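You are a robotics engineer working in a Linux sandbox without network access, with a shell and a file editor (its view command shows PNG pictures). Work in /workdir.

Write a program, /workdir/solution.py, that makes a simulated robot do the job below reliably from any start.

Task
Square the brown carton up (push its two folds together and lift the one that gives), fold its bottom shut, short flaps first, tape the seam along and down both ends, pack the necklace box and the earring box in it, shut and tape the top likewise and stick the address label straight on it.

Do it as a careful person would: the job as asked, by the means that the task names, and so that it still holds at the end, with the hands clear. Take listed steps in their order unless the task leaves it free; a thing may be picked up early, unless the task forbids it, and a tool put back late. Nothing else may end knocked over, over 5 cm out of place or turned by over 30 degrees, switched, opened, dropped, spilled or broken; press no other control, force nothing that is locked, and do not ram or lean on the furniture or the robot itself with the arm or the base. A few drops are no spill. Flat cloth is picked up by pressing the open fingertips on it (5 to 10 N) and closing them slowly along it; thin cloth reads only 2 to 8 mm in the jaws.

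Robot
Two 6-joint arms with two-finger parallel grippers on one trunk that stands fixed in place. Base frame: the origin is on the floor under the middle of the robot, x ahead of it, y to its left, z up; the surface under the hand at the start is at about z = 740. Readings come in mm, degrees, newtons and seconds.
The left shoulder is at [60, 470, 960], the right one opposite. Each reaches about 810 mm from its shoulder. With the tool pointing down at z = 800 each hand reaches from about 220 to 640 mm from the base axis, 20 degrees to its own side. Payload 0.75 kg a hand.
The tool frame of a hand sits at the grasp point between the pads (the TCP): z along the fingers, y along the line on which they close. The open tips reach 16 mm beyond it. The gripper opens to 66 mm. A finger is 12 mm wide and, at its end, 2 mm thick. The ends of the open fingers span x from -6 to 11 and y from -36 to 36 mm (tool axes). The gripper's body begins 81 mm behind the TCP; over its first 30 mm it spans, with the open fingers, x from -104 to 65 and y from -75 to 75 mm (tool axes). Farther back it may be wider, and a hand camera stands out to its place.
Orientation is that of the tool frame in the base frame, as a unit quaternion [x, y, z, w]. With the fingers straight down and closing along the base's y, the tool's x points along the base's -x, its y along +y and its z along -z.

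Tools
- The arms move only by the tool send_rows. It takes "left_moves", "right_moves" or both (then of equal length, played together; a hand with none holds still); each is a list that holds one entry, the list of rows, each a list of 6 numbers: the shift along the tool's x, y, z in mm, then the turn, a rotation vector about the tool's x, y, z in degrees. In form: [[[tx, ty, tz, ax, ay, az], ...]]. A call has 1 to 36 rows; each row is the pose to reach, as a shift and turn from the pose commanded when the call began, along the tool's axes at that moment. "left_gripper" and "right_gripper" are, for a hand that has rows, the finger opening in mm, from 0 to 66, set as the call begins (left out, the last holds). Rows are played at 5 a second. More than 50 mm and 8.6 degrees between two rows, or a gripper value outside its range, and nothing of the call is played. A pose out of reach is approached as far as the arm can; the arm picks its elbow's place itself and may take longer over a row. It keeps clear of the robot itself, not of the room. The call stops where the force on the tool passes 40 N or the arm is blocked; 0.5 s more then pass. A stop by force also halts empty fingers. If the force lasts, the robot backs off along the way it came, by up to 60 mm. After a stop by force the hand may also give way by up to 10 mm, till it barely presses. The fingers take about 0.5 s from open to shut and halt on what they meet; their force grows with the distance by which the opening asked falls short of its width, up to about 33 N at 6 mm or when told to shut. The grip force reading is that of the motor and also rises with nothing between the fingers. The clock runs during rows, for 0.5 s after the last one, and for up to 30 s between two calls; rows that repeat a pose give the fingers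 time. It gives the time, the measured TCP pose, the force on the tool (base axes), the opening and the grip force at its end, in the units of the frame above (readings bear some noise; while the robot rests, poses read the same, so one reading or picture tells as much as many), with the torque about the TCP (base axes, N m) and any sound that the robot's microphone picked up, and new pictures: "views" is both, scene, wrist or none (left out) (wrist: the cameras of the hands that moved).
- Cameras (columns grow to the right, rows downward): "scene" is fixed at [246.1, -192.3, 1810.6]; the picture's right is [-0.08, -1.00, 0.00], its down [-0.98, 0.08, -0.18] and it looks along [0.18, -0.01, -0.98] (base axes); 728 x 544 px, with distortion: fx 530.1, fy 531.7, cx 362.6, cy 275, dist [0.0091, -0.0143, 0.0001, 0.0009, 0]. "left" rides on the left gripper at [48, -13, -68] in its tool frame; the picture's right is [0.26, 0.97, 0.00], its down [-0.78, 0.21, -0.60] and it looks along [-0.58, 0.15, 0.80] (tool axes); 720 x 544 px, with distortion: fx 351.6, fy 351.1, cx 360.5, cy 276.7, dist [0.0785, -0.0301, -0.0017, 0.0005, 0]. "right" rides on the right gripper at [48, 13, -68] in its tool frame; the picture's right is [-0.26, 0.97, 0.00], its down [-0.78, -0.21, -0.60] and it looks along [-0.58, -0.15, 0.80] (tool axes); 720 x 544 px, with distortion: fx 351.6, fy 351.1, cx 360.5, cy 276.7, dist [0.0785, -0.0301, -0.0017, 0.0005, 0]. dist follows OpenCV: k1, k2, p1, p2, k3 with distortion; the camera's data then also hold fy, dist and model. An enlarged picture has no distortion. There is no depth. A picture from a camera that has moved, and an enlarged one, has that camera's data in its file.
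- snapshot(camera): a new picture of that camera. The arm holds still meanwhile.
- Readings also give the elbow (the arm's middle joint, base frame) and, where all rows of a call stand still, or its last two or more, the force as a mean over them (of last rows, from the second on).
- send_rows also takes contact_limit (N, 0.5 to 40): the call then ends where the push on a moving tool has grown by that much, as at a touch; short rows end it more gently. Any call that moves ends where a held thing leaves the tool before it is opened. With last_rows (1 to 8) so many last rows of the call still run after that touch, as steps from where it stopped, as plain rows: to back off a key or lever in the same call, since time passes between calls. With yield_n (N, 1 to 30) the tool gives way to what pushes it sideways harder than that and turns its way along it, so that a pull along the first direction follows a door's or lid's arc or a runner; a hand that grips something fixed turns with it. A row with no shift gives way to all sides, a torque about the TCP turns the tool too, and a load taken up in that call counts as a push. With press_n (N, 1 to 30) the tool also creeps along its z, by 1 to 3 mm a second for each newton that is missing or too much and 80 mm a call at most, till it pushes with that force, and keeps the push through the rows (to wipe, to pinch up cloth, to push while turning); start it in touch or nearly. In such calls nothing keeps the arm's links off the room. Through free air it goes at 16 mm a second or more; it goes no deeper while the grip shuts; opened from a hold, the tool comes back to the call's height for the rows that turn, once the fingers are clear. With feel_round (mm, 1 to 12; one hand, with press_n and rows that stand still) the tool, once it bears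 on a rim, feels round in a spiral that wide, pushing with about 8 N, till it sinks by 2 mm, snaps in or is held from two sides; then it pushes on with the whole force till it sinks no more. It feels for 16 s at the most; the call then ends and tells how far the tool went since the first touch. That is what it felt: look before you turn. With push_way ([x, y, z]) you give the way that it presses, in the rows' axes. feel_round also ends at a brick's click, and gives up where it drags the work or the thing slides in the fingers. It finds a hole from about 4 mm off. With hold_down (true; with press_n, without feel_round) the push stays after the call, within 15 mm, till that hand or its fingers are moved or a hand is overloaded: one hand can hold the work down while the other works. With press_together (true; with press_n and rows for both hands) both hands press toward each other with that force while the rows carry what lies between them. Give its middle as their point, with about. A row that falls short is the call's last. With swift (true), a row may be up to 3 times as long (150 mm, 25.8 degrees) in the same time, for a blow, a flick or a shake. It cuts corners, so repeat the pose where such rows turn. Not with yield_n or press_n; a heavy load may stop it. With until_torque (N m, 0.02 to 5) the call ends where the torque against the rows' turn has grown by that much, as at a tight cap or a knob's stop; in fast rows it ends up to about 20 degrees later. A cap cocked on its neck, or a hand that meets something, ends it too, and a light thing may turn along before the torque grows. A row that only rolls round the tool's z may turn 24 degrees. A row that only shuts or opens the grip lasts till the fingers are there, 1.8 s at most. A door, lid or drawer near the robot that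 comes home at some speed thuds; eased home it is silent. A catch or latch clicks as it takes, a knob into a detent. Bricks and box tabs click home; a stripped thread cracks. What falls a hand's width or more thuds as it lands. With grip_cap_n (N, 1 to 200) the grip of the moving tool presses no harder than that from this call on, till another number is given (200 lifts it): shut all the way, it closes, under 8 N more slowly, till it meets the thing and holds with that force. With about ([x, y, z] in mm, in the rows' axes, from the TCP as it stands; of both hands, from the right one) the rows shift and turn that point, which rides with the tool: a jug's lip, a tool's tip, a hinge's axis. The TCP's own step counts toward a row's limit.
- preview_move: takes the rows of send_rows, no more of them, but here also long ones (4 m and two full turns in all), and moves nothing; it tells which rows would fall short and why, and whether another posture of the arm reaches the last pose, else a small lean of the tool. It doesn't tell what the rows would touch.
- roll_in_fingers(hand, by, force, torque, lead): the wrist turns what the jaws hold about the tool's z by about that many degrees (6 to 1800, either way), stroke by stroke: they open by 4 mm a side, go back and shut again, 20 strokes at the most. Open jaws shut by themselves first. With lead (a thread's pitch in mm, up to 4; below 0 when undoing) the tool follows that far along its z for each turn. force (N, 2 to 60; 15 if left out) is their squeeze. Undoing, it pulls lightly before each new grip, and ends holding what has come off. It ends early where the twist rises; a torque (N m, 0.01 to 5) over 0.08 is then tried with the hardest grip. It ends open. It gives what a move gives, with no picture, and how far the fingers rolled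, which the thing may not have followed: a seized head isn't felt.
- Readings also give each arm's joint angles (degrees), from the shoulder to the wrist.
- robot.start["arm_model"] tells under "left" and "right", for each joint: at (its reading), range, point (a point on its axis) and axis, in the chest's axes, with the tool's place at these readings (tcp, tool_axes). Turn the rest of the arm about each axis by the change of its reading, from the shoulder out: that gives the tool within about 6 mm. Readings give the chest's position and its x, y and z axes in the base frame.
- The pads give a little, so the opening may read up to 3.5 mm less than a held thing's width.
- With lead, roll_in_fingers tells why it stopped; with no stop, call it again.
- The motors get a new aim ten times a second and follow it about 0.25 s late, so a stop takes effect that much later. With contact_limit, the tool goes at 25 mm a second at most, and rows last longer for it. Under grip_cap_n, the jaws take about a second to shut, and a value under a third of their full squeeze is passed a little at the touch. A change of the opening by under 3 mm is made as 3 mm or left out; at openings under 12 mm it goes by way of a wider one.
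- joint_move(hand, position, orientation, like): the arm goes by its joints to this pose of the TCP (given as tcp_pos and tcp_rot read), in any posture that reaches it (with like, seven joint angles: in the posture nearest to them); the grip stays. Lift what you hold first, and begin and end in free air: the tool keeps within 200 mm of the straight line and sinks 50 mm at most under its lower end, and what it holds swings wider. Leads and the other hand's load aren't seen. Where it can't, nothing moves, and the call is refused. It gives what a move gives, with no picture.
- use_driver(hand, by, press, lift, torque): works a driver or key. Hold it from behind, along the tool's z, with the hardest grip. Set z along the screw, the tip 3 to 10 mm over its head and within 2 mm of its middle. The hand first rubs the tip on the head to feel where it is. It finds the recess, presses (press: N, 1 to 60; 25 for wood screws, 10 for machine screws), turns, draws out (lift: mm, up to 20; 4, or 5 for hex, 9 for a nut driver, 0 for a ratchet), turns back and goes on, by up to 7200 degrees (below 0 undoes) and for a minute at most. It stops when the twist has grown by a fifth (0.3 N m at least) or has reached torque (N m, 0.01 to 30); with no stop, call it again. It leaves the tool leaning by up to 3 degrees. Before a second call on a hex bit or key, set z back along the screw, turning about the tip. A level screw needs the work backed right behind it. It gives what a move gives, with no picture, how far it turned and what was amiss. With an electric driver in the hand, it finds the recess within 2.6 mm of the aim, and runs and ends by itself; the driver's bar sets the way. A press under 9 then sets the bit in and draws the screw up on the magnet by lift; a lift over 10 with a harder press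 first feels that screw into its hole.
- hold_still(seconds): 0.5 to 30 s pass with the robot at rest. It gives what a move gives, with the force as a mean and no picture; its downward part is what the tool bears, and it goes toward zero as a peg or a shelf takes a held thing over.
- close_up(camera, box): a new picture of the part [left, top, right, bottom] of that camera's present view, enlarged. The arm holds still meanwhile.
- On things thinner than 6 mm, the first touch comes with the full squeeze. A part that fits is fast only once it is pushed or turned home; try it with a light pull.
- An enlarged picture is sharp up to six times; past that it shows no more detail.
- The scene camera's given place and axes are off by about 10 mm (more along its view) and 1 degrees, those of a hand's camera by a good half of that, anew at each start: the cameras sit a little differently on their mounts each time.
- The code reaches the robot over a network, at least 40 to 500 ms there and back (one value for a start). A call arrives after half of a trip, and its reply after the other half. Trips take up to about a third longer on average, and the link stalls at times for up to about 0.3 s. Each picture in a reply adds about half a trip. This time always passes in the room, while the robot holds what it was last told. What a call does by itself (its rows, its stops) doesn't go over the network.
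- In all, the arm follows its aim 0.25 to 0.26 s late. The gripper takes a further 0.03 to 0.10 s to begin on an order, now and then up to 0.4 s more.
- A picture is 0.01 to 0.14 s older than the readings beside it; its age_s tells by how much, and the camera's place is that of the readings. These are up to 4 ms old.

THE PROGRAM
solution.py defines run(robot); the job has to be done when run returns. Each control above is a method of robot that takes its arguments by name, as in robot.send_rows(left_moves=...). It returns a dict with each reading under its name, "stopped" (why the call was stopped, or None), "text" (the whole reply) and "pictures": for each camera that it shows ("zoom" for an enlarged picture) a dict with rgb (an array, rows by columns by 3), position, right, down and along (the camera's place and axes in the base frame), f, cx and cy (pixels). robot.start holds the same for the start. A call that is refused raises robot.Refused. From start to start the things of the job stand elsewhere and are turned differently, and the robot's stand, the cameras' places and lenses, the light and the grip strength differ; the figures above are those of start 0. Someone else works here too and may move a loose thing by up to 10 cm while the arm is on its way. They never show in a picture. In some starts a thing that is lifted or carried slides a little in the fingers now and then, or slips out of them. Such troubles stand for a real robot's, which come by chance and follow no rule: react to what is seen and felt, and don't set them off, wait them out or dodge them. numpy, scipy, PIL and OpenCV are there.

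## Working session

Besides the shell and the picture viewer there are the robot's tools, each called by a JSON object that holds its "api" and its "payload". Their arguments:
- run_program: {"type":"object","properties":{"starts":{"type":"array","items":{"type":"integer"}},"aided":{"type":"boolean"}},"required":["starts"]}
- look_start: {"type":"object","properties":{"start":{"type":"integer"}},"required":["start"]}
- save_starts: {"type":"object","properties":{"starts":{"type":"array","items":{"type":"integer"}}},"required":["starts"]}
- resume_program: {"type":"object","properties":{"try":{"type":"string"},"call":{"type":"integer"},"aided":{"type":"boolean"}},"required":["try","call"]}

Start 0 reads:
t: 0.0
left_tcp_pos: [274.9, 94.5, 1058.8]
left_tcp_rot: [0.001, 1.0, 0.005, -0.002]
left_wrist_force: [-0.4, -0.7, 0.0]
left_moment: [-0.05, -0.03, -0.04]
left_opening: 66.0
left_grip_force: 0.0
left_joint angles: [60.2, 15.2, 0.0, 70.1, 0.0, 95.4, 60.1]
left_elbow: [128.2, 352.0, 1233.9]
right_tcp_pos: [319.8, -152.2, 1038.0]
right_tcp_rot: [-0.001, 1.0, -0.003, -0.003]
right_wrist_force: [0.1, 0.0, 0.6]
right_moment: [-0.08, 0.03, -0.01]
right_opening: 66.0
right_grip_force: 0.1
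right_joint angles: [50.7, 10.3, 0.0, 81.0, 0.0, 89.2, 50.6]
right_elbow: [130.9, -383.1, 1244.1]
chest position: [0.1, 0.0, 960.1]
chest axes: [[1.0, 0.0, 0.0], [0.0, 1.0, 0.0], [0.0, 0.0, 1.0]]
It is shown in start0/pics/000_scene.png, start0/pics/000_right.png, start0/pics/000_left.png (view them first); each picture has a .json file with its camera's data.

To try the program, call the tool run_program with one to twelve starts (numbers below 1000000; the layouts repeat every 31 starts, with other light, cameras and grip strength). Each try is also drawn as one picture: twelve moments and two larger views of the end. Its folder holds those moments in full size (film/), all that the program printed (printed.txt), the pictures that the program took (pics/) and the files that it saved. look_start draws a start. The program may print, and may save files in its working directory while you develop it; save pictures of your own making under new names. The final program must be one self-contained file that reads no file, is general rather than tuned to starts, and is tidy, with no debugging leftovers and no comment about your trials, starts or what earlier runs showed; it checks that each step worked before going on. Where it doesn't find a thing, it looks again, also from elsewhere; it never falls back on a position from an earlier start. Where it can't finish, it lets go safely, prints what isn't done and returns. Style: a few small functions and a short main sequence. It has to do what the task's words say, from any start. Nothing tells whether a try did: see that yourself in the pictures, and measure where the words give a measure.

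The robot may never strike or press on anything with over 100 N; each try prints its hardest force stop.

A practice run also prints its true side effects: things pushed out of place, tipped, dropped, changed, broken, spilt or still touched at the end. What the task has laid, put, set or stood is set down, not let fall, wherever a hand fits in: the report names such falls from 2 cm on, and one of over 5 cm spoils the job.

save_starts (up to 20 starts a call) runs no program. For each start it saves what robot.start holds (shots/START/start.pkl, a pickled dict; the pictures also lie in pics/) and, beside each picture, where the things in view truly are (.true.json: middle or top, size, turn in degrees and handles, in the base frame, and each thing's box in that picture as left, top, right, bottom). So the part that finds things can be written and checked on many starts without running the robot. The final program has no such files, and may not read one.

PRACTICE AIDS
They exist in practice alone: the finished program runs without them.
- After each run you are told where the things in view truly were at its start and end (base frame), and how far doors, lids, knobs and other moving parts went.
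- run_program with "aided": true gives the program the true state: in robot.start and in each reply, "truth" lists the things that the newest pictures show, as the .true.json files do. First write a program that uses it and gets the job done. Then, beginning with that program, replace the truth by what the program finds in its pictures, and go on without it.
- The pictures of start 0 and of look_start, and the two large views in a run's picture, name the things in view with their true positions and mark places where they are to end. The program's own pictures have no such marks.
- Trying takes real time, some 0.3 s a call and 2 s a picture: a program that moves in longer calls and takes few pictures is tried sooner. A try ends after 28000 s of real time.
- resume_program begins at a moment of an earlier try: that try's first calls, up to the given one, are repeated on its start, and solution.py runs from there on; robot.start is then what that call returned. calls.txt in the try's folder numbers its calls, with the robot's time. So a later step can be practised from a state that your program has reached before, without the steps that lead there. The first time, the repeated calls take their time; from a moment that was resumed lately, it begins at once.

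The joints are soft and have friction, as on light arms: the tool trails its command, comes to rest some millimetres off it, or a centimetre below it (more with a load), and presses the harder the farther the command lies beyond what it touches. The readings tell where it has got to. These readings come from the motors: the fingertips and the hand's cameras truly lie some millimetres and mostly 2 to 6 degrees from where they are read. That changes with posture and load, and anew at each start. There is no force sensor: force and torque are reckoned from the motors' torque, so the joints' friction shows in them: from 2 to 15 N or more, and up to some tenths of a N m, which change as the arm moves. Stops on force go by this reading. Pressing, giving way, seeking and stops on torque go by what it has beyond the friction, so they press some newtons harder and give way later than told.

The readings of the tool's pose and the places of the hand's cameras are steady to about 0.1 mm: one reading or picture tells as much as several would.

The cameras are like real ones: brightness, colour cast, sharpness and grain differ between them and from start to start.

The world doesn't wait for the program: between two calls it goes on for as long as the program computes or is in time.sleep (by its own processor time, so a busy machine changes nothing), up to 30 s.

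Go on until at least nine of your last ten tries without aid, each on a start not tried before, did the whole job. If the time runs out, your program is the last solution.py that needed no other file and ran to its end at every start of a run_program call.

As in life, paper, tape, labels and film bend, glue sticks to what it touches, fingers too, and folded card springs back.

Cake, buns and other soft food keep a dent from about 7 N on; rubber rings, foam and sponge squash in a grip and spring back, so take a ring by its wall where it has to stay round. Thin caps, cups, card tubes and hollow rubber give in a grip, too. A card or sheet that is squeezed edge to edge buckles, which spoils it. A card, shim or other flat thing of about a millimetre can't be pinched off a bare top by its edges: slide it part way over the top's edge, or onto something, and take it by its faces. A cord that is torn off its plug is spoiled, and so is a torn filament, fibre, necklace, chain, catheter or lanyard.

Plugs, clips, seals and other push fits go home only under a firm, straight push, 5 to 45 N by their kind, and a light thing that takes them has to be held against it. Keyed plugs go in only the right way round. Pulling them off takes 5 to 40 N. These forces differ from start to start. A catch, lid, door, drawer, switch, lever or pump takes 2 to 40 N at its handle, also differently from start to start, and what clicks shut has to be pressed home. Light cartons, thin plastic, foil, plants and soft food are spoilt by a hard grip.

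```bash
cd /workdir; ls -laR . | head -50; cat start0/pics/*.json; nproc; free -g; python3 -V
```

```text
.:
total 16
drwxr-xr-x  4 agent agent 4096 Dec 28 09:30 .
drwxr-xr-x 22 root  root  4096 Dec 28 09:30 ..
drwxr-xr-x  2 agent agent 4096 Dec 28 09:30 pics
drwxr-xr-x  3 agent agent 4096 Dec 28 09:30 start0

./pics:
total 8
drwxr-xr-x 2 agent agent 4096 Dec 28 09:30 .
drwxr-xr-x 4 agent agent 4096 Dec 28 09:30 ..

./start0:
total 12
drwxr-xr-x 3 agent agent 4096 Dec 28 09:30 .
drwxr-xr-x 4 agent agent 4096 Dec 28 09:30 ..
drwxr-xr-x 2 agent agent 4096 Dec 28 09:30 pics

./start0/pics:
total 1660
drwxr-xr-x 2 agent agent   4096 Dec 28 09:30 .
drwxr-xr-x 3 agent agent   4096 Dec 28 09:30 ..
-rw-r--r-- 1 agent agent    273 Jan  1  1970 000_left.json
-rw-r--r-- 1 agent agent 581392 Jan  1  1970 000_left.png
-rw-r--r-- 1 agent agent    277 Jan  1  1970 000_right.json
-rw-r--r-- 1 agent agent 473407 Jan  1  1970 000_right.png
-rw-r--r-- 1 agent agent    276 Jan  1  1970 000_scene.json
-rw-r--r-- 1 agent agent 619540 Jan  1  1970 000_scene.png
{"position": [227.9, 81.5, 1126.8], "right": [-0.2551, 0.9669, 0.0119], "down": [0.7792, 0.1983, 0.5946], "along": [0.5725, 0.161, -0.8039], "f": 351.6, "cx": 360.5, "cy": 276.7, "fy": 351.1, "dist": [0.0785, -0.0301, -0.0017, 0.0005, 0], "model": "radial", "age_s": 0.031}{"position": [272.2, -138.6, 1106.5], "right": [0.2545, 0.9671, -0.0078], "down": [0.7795, -0.2003, 0.5936], "along": [0.5725, -0.1571, -0.8047], "f": 351.6, "cx": 360.5, "cy": 276.7, "fy": 351.1, "dist": [0.0785, -0.0301, -0.0017, 0.0005, 0], "model": "radial", "age_s": 0.04}{"position": [246.1, -192.3, 1810.6], "right": [-0.0811, -0.9967, 0.0], "down": [-0.9811, 0.0798, -0.1761], "along": [0.1755, -0.0143, -0.9844], "f": 530.1, "cx": 362.6, "cy": 275.0, "fy": 531.7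, "dist": [0.0091, -0.0143, 0.0001, 0.0009, 0], "model": "radial", "age_s": 0.084}2
               total        used        free      shared  buff/cache   available
Mem:               3           0           3           0           0           3
Swap:              0           0           0
Python 3.13.15
```

View /workdir/start0/pics/000_scene.png

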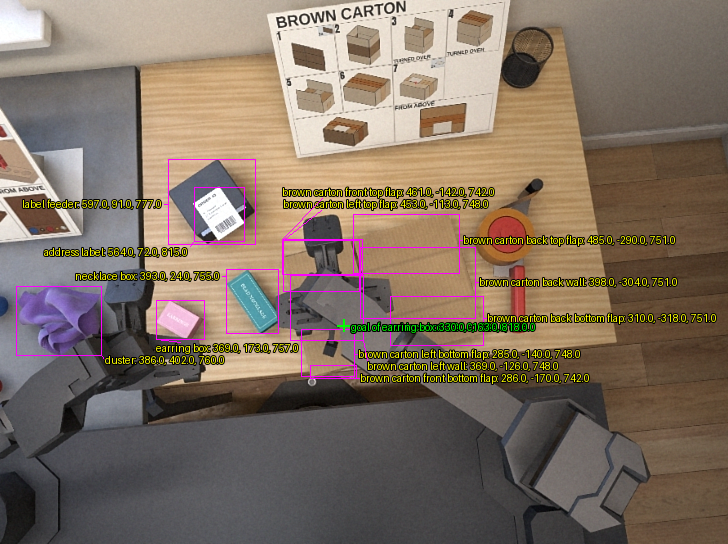

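View /workdir/start0/pics/000_right.png

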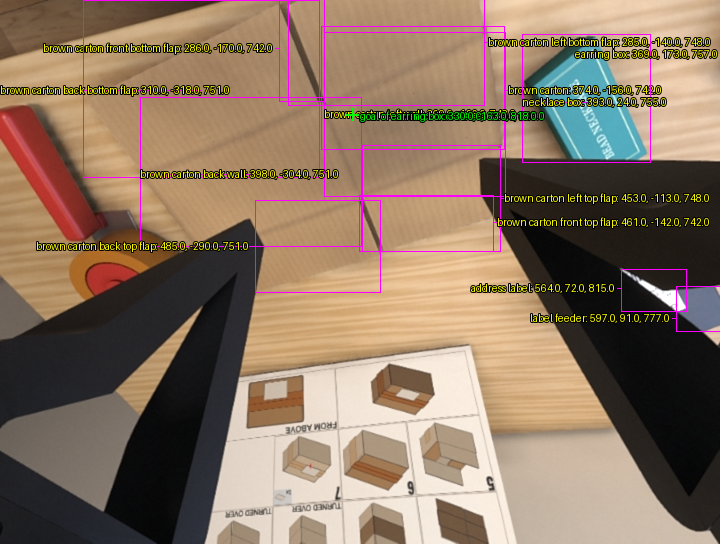

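View /workdir/start0/pics/000_left.png

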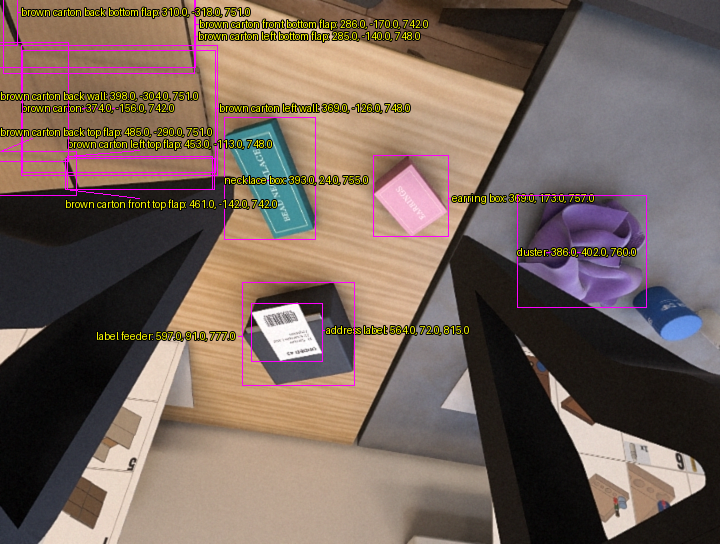

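{"api": "save_starts", "payload": {"starts": [0,1,2,3,4,5,6,7,8,9,10,11,12,13,14,15,16,17,18,19]}}

```text
shots/0: start.pkl, pics/000_scene.true.json, pics/000_right.true.json, pics/000_left.true.json
shots/1: start.pkl, pics/000_scene.true.json, pics/000_right.true.json, pics/000_left.true.json
shots/2: start.pkl, pics/000_scene.true.json, pics/000_right.true.json, pics/000_left.true.json
shots/3: start.pkl, pics/000_scene.true.json, pics/000_right.true.json, pics/000_left.true.json
shots/4: start.pkl, pics/000_scene.true.json, pics/000_right.true.json, pics/000_left.true.json
shots/5: start.pkl, pics/000_scene.true.json, pics/000_right.true.json, pics/000_left.true.json
shots/6: start.pkl, pics/000_scene.true.json, pics/000_right.true.json, pics/000_left.true.json
shots/7: start.pkl, pics/000_scene.true.json, pics/000_right.true.json, pics/000_left.true.json
shots/8: start.pkl, pics/000_scene.true.json, pics/000_right.true.json, pics/000_left.true.json
shots/9: start.pkl, pics/000_scene.true.json, pics/000_right.true.json, pics/000_left.true.json
shots/10: start.pkl, pics/000_scene.true.json, pics/000_right.true.json, pics/000_left.true.json
shots/11: start.pkl, pics/000_scene.true.json, pics/000_right.true.json, pics/000_left.true.json
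shots/12: start.pkl, pics/000_scene.true.json, pics/000_right.true.json, pics/000_left.true.json
shots/13: start.pkl, pics/000_scene.true.json, pics/000_right.true.json, pics/000_left.true.json
shots/14: start.pkl, pics/000_scene.true.json, pics/000_right.true.json, pics/000_left.true.json
shots/15: start.pkl, pics/000_scene.true.json, pics/000_right.true.json, pics/000_left.true.json
shots/16: start.pkl, pics/000_scene.true.json, pics/000_right.true.json, pics/000_left.true.json
shots/17: start.pkl, pics/000_scene.true.json, pics/000_right.true.json, pics/000_left.true.json
shots/18: start.pkl, pics/000_scene.true.json, pics/000_right.true.json, pics/000_left.true.json
shots/19: start.pkl, pics/000_scene.true.json, pics/000_right.true.json, pics/000_left.true.json
```

{"api": "save_starts", "payload": {"starts": [20,21,22,23,24,25,26,27,28,29,30,31,32]}}

```text
shots/20: start.pkl, pics/000_scene.true.json, pics/000_right.true.json, pics/000_left.true.json
shots/21: start.pkl, pics/000_scene.true.json, pics/000_right.true.json, pics/000_left.true.json
shots/22: start.pkl, pics/000_scene.true.json, pics/000_right.true.json, pics/000_left.true.json
shots/23: start.pkl, pics/000_scene.true.json, pics/000_right.true.json, pics/000_left.true.json
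shots/24: start.pkl, pics/000_scene.true.json, pics/000_right.true.json, pics/000_left.true.json
shots/25: start.pkl, pics/000_scene.true.json, pics/000_right.true.json, pics/000_left.true.json
shots/26: start.pkl, pics/000_scene.true.json, pics/000_right.true.json, pics/000_left.true.json
shots/27: start.pkl, pics/000_scene.true.json, pics/000_right.true.json, pics/000_left.true.json
shots/28: start.pkl, pics/000_scene.true.json, pics/000_right.true.json, pics/000_left.true.json
shots/29: start.pkl, pics/000_scene.true.json, pics/000_right.true.json, pics/000_left.true.json
shots/30: start.pkl, pics/000_scene.true.json, pics/000_right.true.json, pics/000_left.true.json
shots/31: start.pkl, pics/000_scene.true.json, pics/000_right.true.json, pics/000_left.true.json
shots/32: start.pkl, pics/000_scene.true.json, pics/000_right.true.json, pics/000_left.true.json
```

```bash
cd /workdir; ls shots/0 shots/0/pics; cat shots/0/pics/000_scene.true.json; echo; python3 -c "
import pickle
d=pickle.load(open('shots/0/start.pkl','rb'))
for k,v in d.items():
    if k=='pictures':
        for c,p in v.items(): print(c,{a:(b if a!='rgb' else b.shape) for a,b in p.items()})
    else: print(k,':',v)
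"
```

```text
shots/0:
pics
start.pkl

shots/0/pics:
000_left.json
000_left.png
000_left.true.json
000_right.json
000_right.png
000_right.true.json
000_scene.json
000_scene.png
000_scene.true.json
{"time_s": 0.0, "things": [{"name": "brown carton", "centre": [374.0, -156.0, 742.0], "size": [210.0, 101.0, 4.0], "yaw": -81.0, "tilt": 0, "foot_top_z": [740.0, 743.0]}, {"name": "necklace box", "centre": [393.0, 24.0, 755.0], "size": [50.0, 120.0, 30.0], "yaw": 120.0, "tilt": 0, "foot_top_z": [740.0, 770.0], "box": [226, 269, 278, 333]}, {"name": "brown carton inside", "top": [330.0, -163.0, 818.0], "size": [198.0, 138.0], "yaw": -81.0}, {"name": "earring box", "centre": [369.0, 173.0, 757.0], "size": [50.0, 70.0, 34.0], "yaw": 145.0, "tilt": 0, "foot_top_z": [740.0, 774.0], "box": [156, 300, 204, 339]}, {"name": "address label", "centre": [564.0, 72.0, 815.0], "size": [60.0, 90.0, 0.0], "yaw": -60.0, "tilt": 0, "foot_top_z": [814.0, 816.0], "box": [194, 187, 244, 241]}, {"name": "brown carton left bottom flap", "centre": [285.0, -140.0, 748.0], "handles": [[259.0, -168.0, 749.0]], "moves": "turns", "axis": [0.16, -0.99, 0.03], "pivot": [323.0, -134.0, 748.0], "now": 0.0, "shut_open": [90.0, 0.0], "box": [301, 329, 354, 376]}, {"name": "brown carton left wall", "centre": [369.0, -126.0, 748.0], "moves": "turns", "axis": [-0.99, -0.16, 0.0], "pivot": [381.0, -200.0, 749.0], "now": 2.0, "shut_open": [90.0, 0.0], "box": [290, 275, 363, 340]}, {"name": "brown carton front bottom flap", "centre": [286.0, -170.0, 742.0], "handles": [[251.0, -141.0, 742.0]], "moves": "turns", "axis": [-0.16, 0.99, 0.0], "pivot": [324.0, -164.0, 742.0], "now": 0.0, "shut_open": [90.0, 0.0], "box": [310, 365, 356, 378]}, {"name": "brown carton left top flap", "centre": [453.0, -113.0, 748.0], "handles":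 [[482.0, -108.0, 748.0]], "moves": "turns", "axis": [-0.16, 0.99, -0.03], "pivot": [415.0, -119.0, 748.0], "now": 0.0, "shut_open": [90.0, 0.0], "box": [283, 240, 359, 291]}, {"name": "brown carton front top flap", "centre": [461.0, -142.0, 742.0], "handles": [[491.0, -137.0, 742.0]], "moves": "turns", "axis": [0.16, -0.99, 0.0], "pivot": [424.0, -148.0, 742.0], "now": 0.0, "shut_open": [90.0, 0.0], "box": [282, 239, 362, 274]}, {"name": "brown carton back bottom flap", "centre": [310.0, -318.0, 751.0], "handles": [[286.0, -357.0, 751.0]], "moves": "turns", "axis": [0.16, -0.99, 0.0], "pivot": [348.0, -312.0, 751.0], "now": 0.0, "shut_open": [90.0, 0.0], "box": [390, 296, 483, 345]}, {"name": "brown carton back wall", "centre": [398.0, -304.0, 751.0], "moves": "turns", "axis": [-0.99, -0.16, 0.0], "pivot": [414.0, -408.0, 749.0], "now": 178.0, "shut_open": [90.0, 0.0], "box": [360, 247, 475, 318]}, {"name": "brown carton back top flap", "centre": [485.0, -290.0, 751.0], "handles": [[515.0, -285.0, 751.0]], "moves": "turns", "axis": [-0.16, 0.99, 0.0], "pivot": [448.0, -296.0, 751.0], "now": 0.0, "shut_open": [90.0, 0.0], "box": [353, 214, 459, 273]}, {"name": "label feeder", "centre": [597.0, 91.0, 777.0], "size": [120.0, 118.0, 75.0], "yaw": -60.0, "tilt": 0, "foot_top_z": [740.0, 815.0], "box": [168, 159, 255, 244]}, {"name": "duster", "centre": [386.0, 402.0, 760.0], "corners": [[342.0, 444.0, 763.0], [335.0, 330.0, 746.0], [440.0, 340.0, 741.0], [442.0, 512.0, 741.0]], "top_z": 809.0, "own_corners": [[372.0, 421.0, 741.0], [335.0, 330.0, 746.0], [440.0, 340.0, 741.0], [442.0, 512.0, 741.0]], "lies_open": 0.18, "box": [16, 286, 101, 355]}]}
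stopped : None
text : t: 0.0
left_tcp_pos: [274.9, 94.5, 1058.8]
left_tcp_rot: [0.001, 1.0, 0.005, -0.002]
left_wrist_force: [-0.4, -0.7, 0.0]
left_moment: [-0.05, -0.03, -0.04]
left_opening: 66.0
left_grip_force: 0.0
left_joint angles: [60.2, 15.2, 0.0, 70.1, 0.0, 95.4, 60.1]
left_elbow: [128.2, 352.0, 1233.9]
right_tcp_pos: [319.8, -152.2, 1038.0]
right_tcp_rot: [-0.001, 1.0, -0.003, -0.003]
right_wrist_force: [0.1, 0.0, 0.6]
right_moment: [-0.08, 0.03, -0.01]
right_opening: 66.0
right_grip_force: 0.1
right_joint angles: [50.7, 10.3, 0.0, 81.0, 0.0, 89.2, 50.6]
right_elbow: [130.9, -383.1, 1244.1]
chest position: [0.1, 0.0, 960.1]
chest axes: [[1.0, 0.0, 0.0], [0.0, 1.0, 0.0], [0.0, 0.0, 1.0]]
t : 0.0
left_tcp_pos : [274.9, 94.5, 1058.8]
left_tcp_rot : [0.001, 1.0, 0.005, -0.002]
left_wrist_force : [-0.4, -0.7, 0.0]
left_moment : [-0.05, -0.03, -0.04]
left_opening : 66.0
left_grip_force : 0.0
left_joint angles : [60.2, 15.2, 0.0, 70.1, 0.0, 95.4, 60.1]
left_elbow : [128.2, 352.0, 1233.9]
right_tcp_pos : [319.8, -152.2, 1038.0]
right_tcp_rot : [-0.001, 1.0, -0.003, -0.003]
right_wrist_force : [0.1, 0.0, 0.6]
right_moment : [-0.08, 0.03, -0.01]
right_opening : 66.0
right_grip_force : 0.1
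right_joint angles : [50.7, 10.3, 0.0, 81.0, 0.0, 89.2, 50.6]
right_elbow : [130.9, -383.1, 1244.1]
chest position : [0.1, 0.0, 960.1]
chest axes : [[1.0, 0.0, 0.0], [0.0, 1.0, 0.0], [0.0, 0.0, 1.0]]
scene {'position': array([ 246.1, -192.3, 1810.6]), 'right': array([-0.0811, -0.9967,  0.    ]), 'down': array([-0.9811,  0.0798, -0.1761]), 'along': array([ 0.1755, -0.0143, -0.9844]), 'f': 530.1, 'cx': 362.6, 'cy': 275.0, 'fy': 531.7, 'dist': array([ 0.0091, -0.0143,  0.0001,  0.0009,  0.    ]), 'model': 'radial', 'age_s': 0.084, 'rgb': (544, 728, 3)}
right {'position': array([ 272.2, -138.6, 1106.5]), 'right': array([ 0.2545,  0.9671, -0.0078]), 'down': array([ 0.7795, -0.2003,  0.5936]), 'along': array([ 0.5725, -0.1571, -0.8047]), 'f': 351.6, 'cx': 360.5, 'cy': 276.7, 'fy': 351.1, 'dist': array([ 0.0785, -0.0301, -0.0017,  0.0005,  0.    ]), 'model': 'radial', 'age_s': 0.04, 'rgb': (544, 720, 3)}
left {'position': array([ 227.9,   81.5, 1126.8]), 'right': array([-0.2551,  0.9669,  0.0119]), 'down': array([0.7792, 0.1983, 0.5946]), 'along': array([ 0.5725,  0.161 , -0.8039]), 'f': 351.6, 'cx': 360.5, 'cy': 276.7, 'fy': 351.1, 'dist': array([ 0.0785, -0.0301, -0.0017,  0.0005,  0.    ]), 'model': 'radial', 'age_s': 0.031, 'rgb': (544, 720, 3)}
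arm_model : {'left': {'at': [60.24, 15.22, 0.0, 70.07, -0.02, 95.45, 60.13], 'range': [[-175.0, 175.0], [-104.0, 70.0], [0.0, 0.0], [2.0, 178.0], [-175.0, 175.0], [-105.0, 126.0], [-175.0, 175.0]], 'point': [[60.0, 470.0, -48.0], [60.0, 470.0, 0.0], [60.0, 470.0, 0.0], [127.6, 351.8, 273.8], [226.6, 178.7, 290.3], [276.0, 92.2, 298.5], [275.4, 93.4, 193.7]], 'axis': [[0.0, 0.0, -1.0], [0.8681, 0.4964, 0.0], [0.0, 0.0, 0.0], [0.8681, 0.4964, 0.0], [-0.4948, 0.8651, -0.0821], [0.8681, 0.4965, 0.0003], [0.0061, -0.0113, 0.9999]], 'slides': [False, False, False, False, False, False, False], 'tcp': [274.9, 94.5, 98.7], 'tool_axes': [[-1.0, 0.001, 0.0053], [0.0011, 0.9999, 0.0113], [-0.0053, 0.0113, -0.9999]]}, 'right': {'at': [50.71, 10.32, 0.0, 80.96, 0.04, 89.23, 50.59], 'range': [[-175.0, 175.0], [-104.0, 70.0], [0.0, 0.0], [2.0, 178.0], [-175.0, 175.0], [-105.0, 126.0], [-175.0, 175.0]], 'point': [[60.0, -470.0, -48.1], [60.0, -470.0, 0.0], [60.0, -470.0, 0.0], [131.1, -383.0, 284.5], [257.7, -228.3, 280.0], [321.1, -150.9, 277.7], [320.4, -151.6, 173.0]], 'axis': [[0.0, 0.0, 1.0], [-0.774, 0.6332, 0.0], [0.0, 0.0, 0.0], [-0.774, 0.6332, 0.0], [0.633, 0.7738, -0.0224], [-0.774, 0.6332, 0.0006], [-0.0062, -0.0065, -1.0]], 'slides': [False, False, False, False, False, False, False], 'tcp': [319.9, -152.2, 78.0], 'tool_axes': [[-1.0, -0.0013, 0.0054], [-0.0014, 1.0, -0.0065], [-0.0054, -0.0065, -1.0]]}}
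```

```bash
cd /workdir; cat > summ.py <<'E'
import json,pickle,sys
for s in range(33):
    th={}
    for c in ['scene','left','right']:
        for t in json.load(open(f'shots/{s}/pics/000_{c}.true.json'))['things']:
            th.setdefault(t['name'],t)
    d=pickle.load(open(f'shots/{s}/start.pkl','rb'))
    print('==',s,d['left_tcp_pos'],d['right_tcp_pos'],d['chest position'], d['pictures']['scene']['position'])
    for n,t in th.items():
        if 'flap' in n: continue
        print('   ',n,t.get('centre',t.get('top')),t.get('size'),t.get('yaw'),t.get('pivot',''),t.get('now',''))
E
python3 summ.py | head -230
```

```text
== 0 [274.9, 94.5, 1058.8] [319.8, -152.2, 1038.0] [0.1, 0.0, 960.1] [ 246.1 -192.3 1810.6]
    brown carton [374.0, -156.0, 742.0] [210.0, 101.0, 4.0] -81.0  
    necklace box [393.0, 24.0, 755.0] [50.0, 120.0, 30.0] 120.0  
    brown carton inside [330.0, -163.0, 818.0] [198.0, 138.0] -81.0  
    earring box [369.0, 173.0, 757.0] [50.0, 70.0, 34.0] 145.0  
    address label [564.0, 72.0, 815.0] [60.0, 90.0, 0.0] -60.0  
    brown carton left wall [369.0, -126.0, 748.0] None None [381.0, -200.0, 749.0] 2.0
    brown carton back wall [398.0, -304.0, 751.0] None None [414.0, -408.0, 749.0] 178.0
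    label feeder [597.0, 91.0, 777.0] [120.0, 118.0, 75.0] -60.0  
    duster [386.0, 402.0, 760.0] None None  
== 1 [308.7, 174.1, 1060.7] [338.6, -103.6, 1019.5] [-0.0, 0.0, 960.1] [ 110.2 -482.3 2056.6]
    brown carton [491.0, -74.0, 742.0] [210.0, 101.0, 4.0] -79.0  
    necklace box [311.0, 116.0, 755.0] [50.0, 120.0, 30.0] -21.0  
    brown carton inside [447.0, -83.0, 818.0] [198.0, 138.0] -79.0  
    earring box [447.0, 111.0, 757.0] [50.0, 70.0, 34.0] 6.0  
    address label [578.0, 132.0, 815.0] [60.0, 90.0, 0.0] -65.0  
    brown carton left wall [485.0, -44.0, 748.0] None None [500.0, -118.0, 749.0] 2.0
    brown carton back wall [520.0, -221.0, 751.0] None None [541.0, -324.0, 749.0] 178.0
    duster [386.0, 452.0, 760.0] None None  
    label feeder [612.0, 148.0, 777.0] [120.0, 118.0, 75.0] -65.0  
    red tape gun [435.0, -432.0, 769.0] [307.0, 125.0, 58.0] 17.0  
== 2 [275.1, 92.0, 1077.0] [309.9, -170.6, 1066.5] [-0.1, 0.3, 960.1] [ 213.1  181.6 1696.6]
    brown carton [422.0, -101.0, 742.0] [210.0, 101.0, 4.0] -68.0  
    necklace box [459.0, 116.0, 755.0] [50.0, 120.0, 30.0] -53.0  
    brown carton inside [380.0, -117.0, 818.0] [198.0, 138.0] -68.0  
    earring box [323.0, 170.0, 757.0] [50.0, 70.0, 34.0] 135.0  
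    address label [605.0, 146.0, 815.0] [60.0, 90.0, 0.0] -63.0  
    brown carton left wall [410.0, -73.0, 748.0] None None [438.0, -143.0, 749.0] 2.0
    brown carton back wall [476.0, -241.0, 751.0] None None [515.0, -338.0, 749.0] 178.0
== 3 [379.3, 175.8, 992.5] [324.1, -142.1, 1017.6] [0.1, -0.0, 960.1] [ 323.2 -351.1 1705.7]
    brown carton [462.0, -119.0, 742.0] [210.0, 101.0, 4.0] -68.0  
    necklace box [415.0, 78.0, 755.0] [50.0, 120.0, 30.0] -114.0  
    brown carton inside [421.0, -136.0, 818.0] [198.0, 138.0] -68.0  
    earring box [337.0, 200.0, 757.0] [50.0, 70.0, 34.0] -150.0  
    address label [602.0, 91.0, 815.0] [60.0, 90.0, 0.0] -80.0  
    brown carton left wall [451.0, -91.0, 748.0] None None [479.0, -161.0, 749.0] 2.0
    duster [386.0, 402.0, 760.0] None None  
    brown carton back wall [518.0, -259.0, 751.0] None None [557.0, -356.0, 749.0] 178.0
    label feeder [639.0, 98.0, 777.0] [120.0, 118.0, 75.0] -80.0  
    silver dip jar [435.0, 550.0, 770.0] [45.0, 45.0, 60.0] -90.0  
== 4 [399.2, 124.1, 971.7] [385.1, -162.1, 985.6] [0.1, -0.1, 960.0] [  97.6   85.3 2030.2]
    brown carton [374.0, -121.0, 742.0] [210.0, 101.0, 4.0] -64.0  
    necklace box [346.0, 95.0, 755.0] [50.0, 120.0, 30.0] -117.0  
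    brown carton inside [335.0, -141.0, 818.0] [198.0, 138.0] -64.0  
    earring box [353.0, 212.0, 757.0] [50.0, 70.0, 34.0] 83.0  
    address label [524.0, 168.0, 815.0] [60.0, 90.0, 0.0] -75.0  
    brown carton left wall [361.0, -94.0, 748.0] None None [394.0, -161.0, 749.0] 2.0
    label feeder [561.0, 179.0, 777.0] [120.0, 118.0, 75.0] -75.0  
    brown carton back wall [441.0, -255.0, 751.0] None None [488.0, -349.0, 749.0] 178.0
    duster [386.0, 452.0, 760.0] None None  
    carton leaflet [764.0, -111.0, 873.0] [420.0, 193.0, 265.0] -86.0  
== 5 [329.1, 130.9, 1016.3] [373.2, -188.7, 1024.4] [-0.1, 0.1, 960.1] [  89.9   37.9 1721. ]
    brown carton [398.0, -178.0, 742.0] [210.0, 101.0, 4.0] -6.0  
    necklace box [366.0, 75.0, 755.0] [50.0, 120.0, 30.0] -66.0  
    brown carton inside [394.0, -222.0, 818.0] [198.0, 138.0] -6.0  
    earring box [459.0, 254.0, 757.0] [50.0, 70.0, 34.0] 141.0  
    address label [482.0, 121.0, 815.0] [60.0, 90.0, 0.0] -94.0  
    brown carton left wall [368.0, -175.0, 748.0] None None [443.0, -182.0, 749.0] 2.0
    label feeder [520.0, 118.0, 777.0] [120.0, 118.0, 75.0] -94.0  
    brown carton back wall [547.0, -193.0, 751.0] None None [652.0, -204.0, 749.0] 178.0
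    duster [386.0, 452.0, 760.0] None None  
== 6 [318.5, 155.5, 1048.7] [278.3, -81.4, 1063.8] [0.2, 0.0, 960.1] [ 243.3  198.1 1725.3]
    brown carton [396.0, -50.0, 742.0] [210.0, 101.0, 4.0] -96.0  
    necklace box [390.0, 144.0, 755.0] [50.0, 120.0, 30.0] -115.0  
    brown carton inside [352.0, -45.0, 818.0] [198.0, 138.0] -96.0  
    earring box [321.0, 291.0, 757.0] [50.0, 70.0, 34.0] 157.0  
    address label [574.0, 155.0, 815.0] [60.0, 90.0, 0.0] -82.0  
    brown carton left wall [399.0, -20.0, 748.0] None None [391.0, -94.0, 749.0] 2.0
    brown carton back wall [381.0, -199.0, 751.0] None None [370.0, -303.0, 749.0] 178.0
    label feeder [612.0, 161.0, 777.0] [120.0, 118.0, 75.0] -82.0  
    duster [386.0, 452.0, 760.0] None None  
== 7 [366.8, 200.5, 1008.5] [282.3, -64.2, 1044.2] [0.2, 0.1, 960.1] [ 208.3 -287.9 1691.4]
    brown carton [415.0, -60.0, 742.0] [210.0, 101.0, 4.0] -89.0  
    necklace box [366.0, 119.0, 755.0] [50.0, 120.0, 30.0] -120.0  
    brown carton inside [371.0, -61.0, 818.0] [198.0, 138.0] -89.0  
    earring box [341.0, 282.0, 757.0] [50.0, 70.0, 34.0] -69.0  
    address label [501.0, 226.0, 815.0] [60.0, 90.0, 0.0] -122.0  
    label feeder [533.0, 206.0, 777.0] [120.0, 118.0, 75.0] -122.0  
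    brown carton left wall [415.0, -30.0, 748.0] None None [417.0, -105.0, 749.0] 2.0
    brown carton back wall [419.0, -210.0, 751.0] None None [421.0, -315.0, 749.0] 178.0
    duster [336.0, 502.0, 760.0] None None  
== 8 [277.6, 84.4, 1071.6] [395.8, -232.7, 1009.7] [-0.1, 0.0, 960.0] [ 281.   -58.7 1751.6]
    brown carton [429.0, -135.0, 742.0] [210.0, 101.0, 4.0] -93.0  
    necklace box [293.0, 44.0, 755.0] [50.0, 120.0, 30.0] 175.0  
    brown carton inside [384.0, -133.0, 818.0] [198.0, 138.0] -93.0  
    earring box [383.0, 49.0, 757.0] [50.0, 70.0, 34.0] -175.0  
    address label [477.0, 121.0, 815.0] [60.0, 90.0, 0.0] -114.0  
    brown carton back wall [420.0, -285.0, 751.0] None None [413.0, -390.0, 749.0] 178.0
    brown carton left wall [431.0, -105.0, 748.0] None None [426.0, -180.0, 749.0] 2.0
    red tape gun [486.0, -464.0, 769.0] [307.0, 125.0, 58.0] 2.0  
    label feeder [511.0, 105.0, 777.0] [120.0, 118.0, 75.0] -114.0  
    carton leaflet [792.0, -149.0, 873.0] [420.0, 193.0, 265.0] -86.0  
== 9 [340.5, 98.2, 1044.3] [392.8, -238.3, 1017.8] [-0.0, -0.2, 960.1] [ 339.2  206.6 1752. ]
    brown carton [569.0, -182.0, 742.0] [210.0, 101.0, 4.0] -143.0  
    necklace box [382.0, 223.0, 755.0] [50.0, 120.0, 30.0] 133.0  
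    brown carton inside [542.0, -147.0, 818.0] [198.0, 138.0] -143.0  
    earring box [421.0, 62.0, 757.0] [50.0, 70.0, 34.0] -75.0  
    address label [602.0, 90.0, 815.0] [60.0, 90.0, 0.0] -97.0  
    brown carton back wall [448.0, -272.0, 751.0] None None [364.0, -334.0, 749.0] 178.0
    brown carton left wall [593.0, -165.0, 748.0] None None [533.0, -209.0, 749.0] 2.0
    label feeder [640.0, 85.0, 777.0] [120.0, 118.0, 75.0] -97.0  
    duster [436.0, 402.0, 760.0] None None  
== 10 [392.7, 308.9, 1053.2] [286.1, -45.9, 1043.6] [-0.1, -0.0, 960.0] [ 275.   195.9 1701.4]
    brown carton [427.0, -13.0, 742.0] [210.0, 101.0, 4.0] -81.0  
    necklace box [441.0, 190.0, 755.0] [50.0, 120.0, 30.0] -86.0  
    brown carton inside [383.0, -20.0, 818.0] [198.0, 138.0] -81.0  
    earring box [377.0, 291.0, 757.0] [50.0, 70.0, 34.0] 92.0  
    address label [616.0, 221.0, 815.0] [60.0, 90.0, 0.0] -117.0  
    brown carton left wall [423.0, 17.0, 748.0] None None [434.0, -58.0, 749.0] 2.0
    duster [435.0, 502.0, 760.0] None None  
    brown carton back wall [450.0, -161.0, 751.0] None None [466.0, -265.0, 749.0] 178.0
    label feeder [650.0, 204.0, 777.0] [120.0, 118.0, 75.0] -117.0  
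== 11 [307.3, 176.5, 1073.4] [280.3, -74.1, 1042.4] [0.0, 0.0, 960.1] [ 208.4  353.5 2092.1]
    brown carton [473.0, -54.0, 742.0] [210.0, 101.0, 4.0] -85.0  
    necklace box [465.0, 184.0, 755.0] [50.0, 120.0, 30.0] 28.0  
    brown carton inside [429.0, -58.0, 818.0] [198.0, 138.0] -85.0  
    earring box [421.0, 330.0, 757.0] [50.0, 70.0, 34.0] 130.0  
    address label [647.0, 123.0, 815.0] [60.0, 90.0, 0.0] -95.0  
    brown carton left wall [470.0, -24.0, 748.0] None None [477.0, -99.0, 749.0] 2.0
    brown carton back wall [487.0, -203.0, 751.0] None None [497.0, -308.0, 749.0] 178.0
== 12 [372.6, 189.0, 985.3] [329.4, -129.3, 1043.7] [-0.0, -0.1, 960.0] [ 317.5 -310.5 1705.7]
    brown carton [502.0, -131.0, 742.0] [210.0, 101.0, 4.0] -117.0  
    necklace box [397.0, 148.0, 755.0] [50.0, 120.0, 30.0] 124.0  
    brown carton inside [462.0, -111.0, 818.0] [198.0, 138.0] -117.0  
    earring box [541.0, 213.0, 757.0] [50.0, 70.0, 34.0] -92.0  
    address label [605.0, 92.0, 815.0] [60.0, 90.0, 0.0] -95.0  
    brown carton back wall [435.0, -265.0, 751.0] None None [388.0, -359.0, 749.0] 178.0
    brown carton left wall [516.0, -104.0, 748.0] None None [482.0, -171.0, 749.0] 2.0
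    duster [435.0, 452.0, 760.0] None None  
    label feeder [643.0, 89.0, 777.0] [120.0, 118.0, 75.0] -95.0  
== 13 [339.2, 101.0, 1001.8] [310.4, -171.0, 1076.7] [0.0, -0.1, 960.0] [ 350.6 -112.3 1723.4]
    brown carton [427.0, -158.0, 742.0] [210.0, 101.0, 4.0] -87.0  
    necklace box [468.0, 36.0, 755.0] [50.0, 120.0, 30.0] 142.0  
    brown carton inside [382.0, -160.0, 818.0] [198.0, 138.0] -87.0  
    earring box [361.0, 168.0, 757.0] [50.0, 70.0, 34.0] 55.0  
    address label [573.0, 146.0, 815.0] [60.0, 90.0, 0.0] -88.0  
    brown carton left wall [425.0, -128.0, 748.0] None None [429.0, -203.0, 749.0] 2.0
    label feeder [611.0, 147.0, 777.0] [120.0, 118.0, 75.0] -88.0  
    brown carton back wall [434.0, -308.0, 751.0] None None [439.0, -413.0, 749.0] 178.0
    duster [436.0, 402.0, 760.0] None None  
== 14 [305.0, 180.6, 1070.7] [334.4, -115.9, 1036.3] [0.1, -0.2, 960.1] [ 201.3   12.9 1766.1]
    brown carton [458.0, -38.0, 742.0] [210.0, 101.0, 4.0] -120.0  
    necklace box [335.0, 193.0, 755.0] [50.0, 120.0, 30.0] 54.0  
    brown carton inside [419.0, -16.0, 818.0] [198.0, 138.0] -120.0  
    earring box [455.0, 223.0, 757.0] [50.0, 70.0, 34.0] -102.0  
    address label [552.0, 175.0, 815.0] [60.0, 90.0, 0.0] -69.0  
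    brown carton back wall [383.0, -168.0, 751.0] None None [331.0, -259.0, 749.0] 178.0
    brown carton left wall [473.0, -12.0, 748.0] None None [435.0, -77.0, 749.0] 2.0
    label feeder [588.0, 189.0, 777.0] [120.0, 118.0, 75.0] -69.0  
    duster [386.0, 452.0, 760.0] None None  
== 15 [368.1, 268.8, 1063.3] [287.2, -42.4, 1048.6] [0.2, 0.2, 959.9] [-161.2  963.8 2049.9]
    brown carton [401.0, -67.0, 742.0] [210.0, 101.0, 4.0] -97.0  
    necklace box [377.0, 185.0, 755.0] [50.0, 120.0, 30.0] -130.0  
    brown carton inside [357.0, -62.0, 818.0] [198.0, 138.0] -97.0  
    earring box [332.0, 294.0, 757.0] [50.0, 70.0, 34.0] 110.0  
    address label [520.0, 235.0, 815.0] [60.0, 90.0, 0.0] -89.0  
    brown carton left wall [405.0, -37.0, 748.0] None None [396.0, -112.0, 749.0] 2.0
    label feeder [558.0, 235.0, 777.0] [120.0, 118.0, 75.0] -89.0  
    brown carton back wall [382.0, -216.0, 751.0] None None [369.0, -320.0, 749.0] 178.0
    duster [336.0, 502.0, 760.0] None None  
== 16 [405.2, 192.2, 972.1] [338.5, -102.9, 1008.6] [0.1, 0.0, 960.1] [ 360.4 -350.  1723.1]
    brown carton [406.0, -79.0, 742.0] [210.0, 101.0, 4.0] -67.0  
    necklace box [359.0, 101.0, 755.0] [50.0, 120.0, 30.0] 90.0  
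    brown carton inside [365.0, -96.0, 818.0] [198.0, 138.0] -67.0  
    earring box [500.0, 202.0, 757.0] [50.0, 70.0, 34.0] -149.0  
    address label [607.0, 109.0, 815.0] [60.0, 90.0, 0.0] -55.0  
    brown carton left wall [394.0, -51.0, 748.0] None None [423.0, -120.0, 749.0] 2.0
    brown carton back wall [465.0, -216.0, 751.0] None None [506.0, -313.0, 749.0] 178.0
    label feeder [638.0, 131.0, 777.0] [120.0, 118.0, 75.0] -55.0  
    duster [436.0, 502.0, 760.0] None None  
== 17 [327.9, 135.2, 1041.2] [335.8, -111.4, 997.6] [0.1, 0.1, 959.8] [ 221.9  -68.  1767.6]
    brown carton [387.0, -117.0, 742.0] [210.0, 101.0, 4.0] -78.0  
    necklace box [365.0, 91.0, 755.0] [50.0, 120.0, 30.0] -97.0  
    brown carton inside [343.0, -126.0, 818.0] [198.0, 138.0] -78.0  
    earring box [361.0, 182.0, 757.0] [50.0, 70.0, 34.0] 154.0  
    address label [528.0, 178.0, 815.0] [60.0, 90.0, 0.0] -67.0  
    brown carton left wall [380.0, -87.0, 748.0] None None [396.0, -161.0, 749.0] 2.0
    brown carton back wall [418.0, -263.0, 751.0] None None [440.0, -366.0, 749.0] 178.0
    label feeder [563.0, 192.0, 777.0] [120.0, 118.0, 75.0] -67.0  
    duster [386.0, 452.0, 760.0] None None  
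    red tape gun [483.0, -457.0, 769.0] [307.0, 125.0, 58.0] 9.0  
== 18 [321.7, 149.4, 1027.0] [333.0, -121.3, 1051.9] [0.1, 0.1, 960.2] [ 297.   -90.7 1777.9]
    brown carton [428.0, -113.0, 742.0] [210.0, 101.0, 4.0] -77.0  
    necklace box [367.0, 114.0, 755.0] [50.0, 120.0, 30.0] -56.0  
    brown carton inside [385.0, -124.0, 818.0] [198.0, 138.0] -77.0  
    earring box [441.0, 235.0, 757.0] [50.0, 70.0, 34.0] 74.0  
    address label [552.0, 115.0, 815.0] [60.0, 90.0, 0.0] -76.0  
    brown carton left wall [421.0, -84.0, 748.0] None None [439.0, -157.0, 749.0] 2.0
    brown carton back wall [463.0, -259.0, 751.0] None None [488.0, -361.0, 749.0] 178.0
    label feeder [589.0, 125.0, 777.0] [120.0, 118.0, 75.0] -76.0  
    duster [385.0, 452.0, 760.0] None None  
== 19 [332.9, 121.5, 1007.1] [318.0, -155.6, 1023.9] [0.0, 0.1, 960.1] [ 290.9  -91.3 1749.1]
    brown carton [422.0, -102.0, 742.0] [210.0, 101.0, 4.0] -84.0  
    necklace box [368.0, 105.0, 755.0] [50.0, 120.0, 30.0] -17.0  
    brown carton inside [378.0, -107.0, 818.0] [198.0, 138.0] -84.0  
    earring box [487.0, 103.0, 757.0] [50.0, 70.0, 34.0] -18.0  
    address label [574.0, 158.0, 815.0] [60.0, 90.0, 0.0] -79.0  
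    brown carton left wall [419.0, -72.0, 748.0] None None [427.0, -147.0, 749.0] 2.0
    brown carton back wall [438.0, -251.0, 751.0] None None [449.0, -356.0, 749.0] 178.0
    label feeder [611.0, 165.0, 777.0] [120.0, 118.0, 75.0] -79.0  
    red tape gun [484.0, -421.0, 769.0] [307.0, 125.0, 58.0] -1.0  
    duster [436.0, 452.0, 760.0] None None  
== 20 [346.8, 71.2, 1005.0] [364.0, -205.9, 1053.9] [-0.1, -0.0, 960.1] [ 305.8  -95.3 1743.9]
    brown carton [513.0, -197.0, 742.0] [210.0, 101.0, 4.0] -113.0  
    necklace box [476.0, 27.0, 755.0] [50.0, 120.0, 30.0] 25.0  
    brown carton inside [472.0, -180.0, 818.0] [198.0, 138.0] -113.0  
    earring box [358.0, 181.0, 757.0] [50.0, 70.0, 34.0] -101.0  
    address label [612.0, 126.0, 815.0] [60.0, 90.0, 0.0] -77.0  
    brown carton back wall [455.0, -335.0, 751.0] None None [415.0, -432.0, 749.0] 178.0
    brown carton left wall [525.0, -169.0, 748.0] None None [496.0, -238.0, 749.0] 2.0
    label feeder [649.0, 135.0, 777.0] [120.0, 118.0, 75.0] -77.0  
    duster [436.0, 402.0, 760.0] None None  
== 21 [289.4, 25.7, 1069.4] [331.5, -255.4, 1076.8] [0.2, 0.1, 960.0] [ 342.4 -122.8 1741.4]
    brown carton [447.0, -250.0, 742.0] [210.0, 101.0, 4.0] -85.0  
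    necklace box [397.0, -26.0, 755.0] [50.0, 120.0, 30.0] 73.0  
    brown carton inside [403.0, -254.0, 818.0] [198.0, 138.0] -85.0  
    earring box [521.0, 131.0, 757.0] [50.0, 70.0, 34.0] 166.0  
    address label [522.0, -11.0, 815.0] [60.0, 90.0, 0.0] -103.0  
    brown carton left wall [445.0, -220.0, 748.0] None None [452.0, -294.0, 749.0] 2.0
    brown carton back wall [462.0, -399.0, 751.0] None None [472.0, -504.0, 749.0] 178.0
    label feeder [559.0, -19.0, 777.0] [120.0, 118.0, 75.0] -103.0  
== 22 [360.0, 213.6, 977.8] [281.6, -70.4, 1074.2] [0.1, 0.1, 960.0] [ 318.  -217.6 1742.9]
    brown carton [441.0, -93.0, 742.0] [210.0, 101.0, 4.0] -120.0  
    necklace box [350.0, 136.0, 755.0] [50.0, 120.0, 30.0] -107.0  
    brown carton inside [403.0, -70.0, 818.0] [198.0, 138.0] -120.0  
    earring box [451.0, 307.0, 757.0] [50.0, 70.0, 34.0] 72.0  
    address label [568.0, 312.0, 815.0] [60.0, 90.0, 0.0] -124.0  
    label feeder [599.0, 291.0, 777.0] [120.0, 118.0, 75.0] -124.0  
    brown carton back wall [365.0, -222.0, 751.0] None None [312.0, -312.0, 749.0] 178.0
    brown carton left wall [457.0, -67.0, 748.0] None None [419.0, -131.0, 749.0] 2.0
```

```bash
cd /workdir; cat > mont.py <<'E'
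import sys,pickle,cv2,numpy as np
def mont(ims,cols):
    h=max(i.shape[0] for i in ims);w=max(i.shape[1] for i in ims)
    rows=(len(ims)+cols-1)//cols
    M=np.zeros((rows*h,cols*w,3),np.uint8)
    for k,i in enumerate(ims):
        M[k//cols*h:k//cols*h+i.shape[0],k%cols*w:k%cols*w+i.shape[1]]=i
    return M
if __name__=='__main__':
  for g in range(3):
    ims=[]
    for s in range(g*12,min(33,g*12+12)):
        d=pickle.load(open(f'shots/{s}/start.pkl','rb'))
        im=d['pictures']['scene']['rgb'][:,:,::-1].copy()
        im=cv2.resize(im,None,fx=.75,fy=.75,interpolation=cv2.INTER_AREA)
        cv2.putText(im,str(s),(5,25),0,1,(0,255,255),2)
        ims.append(im)
    cv2.imwrite(f'pics/m{g}.png',mont(ims,3))
E
python3 mont.py
```

```text
(no output)
```

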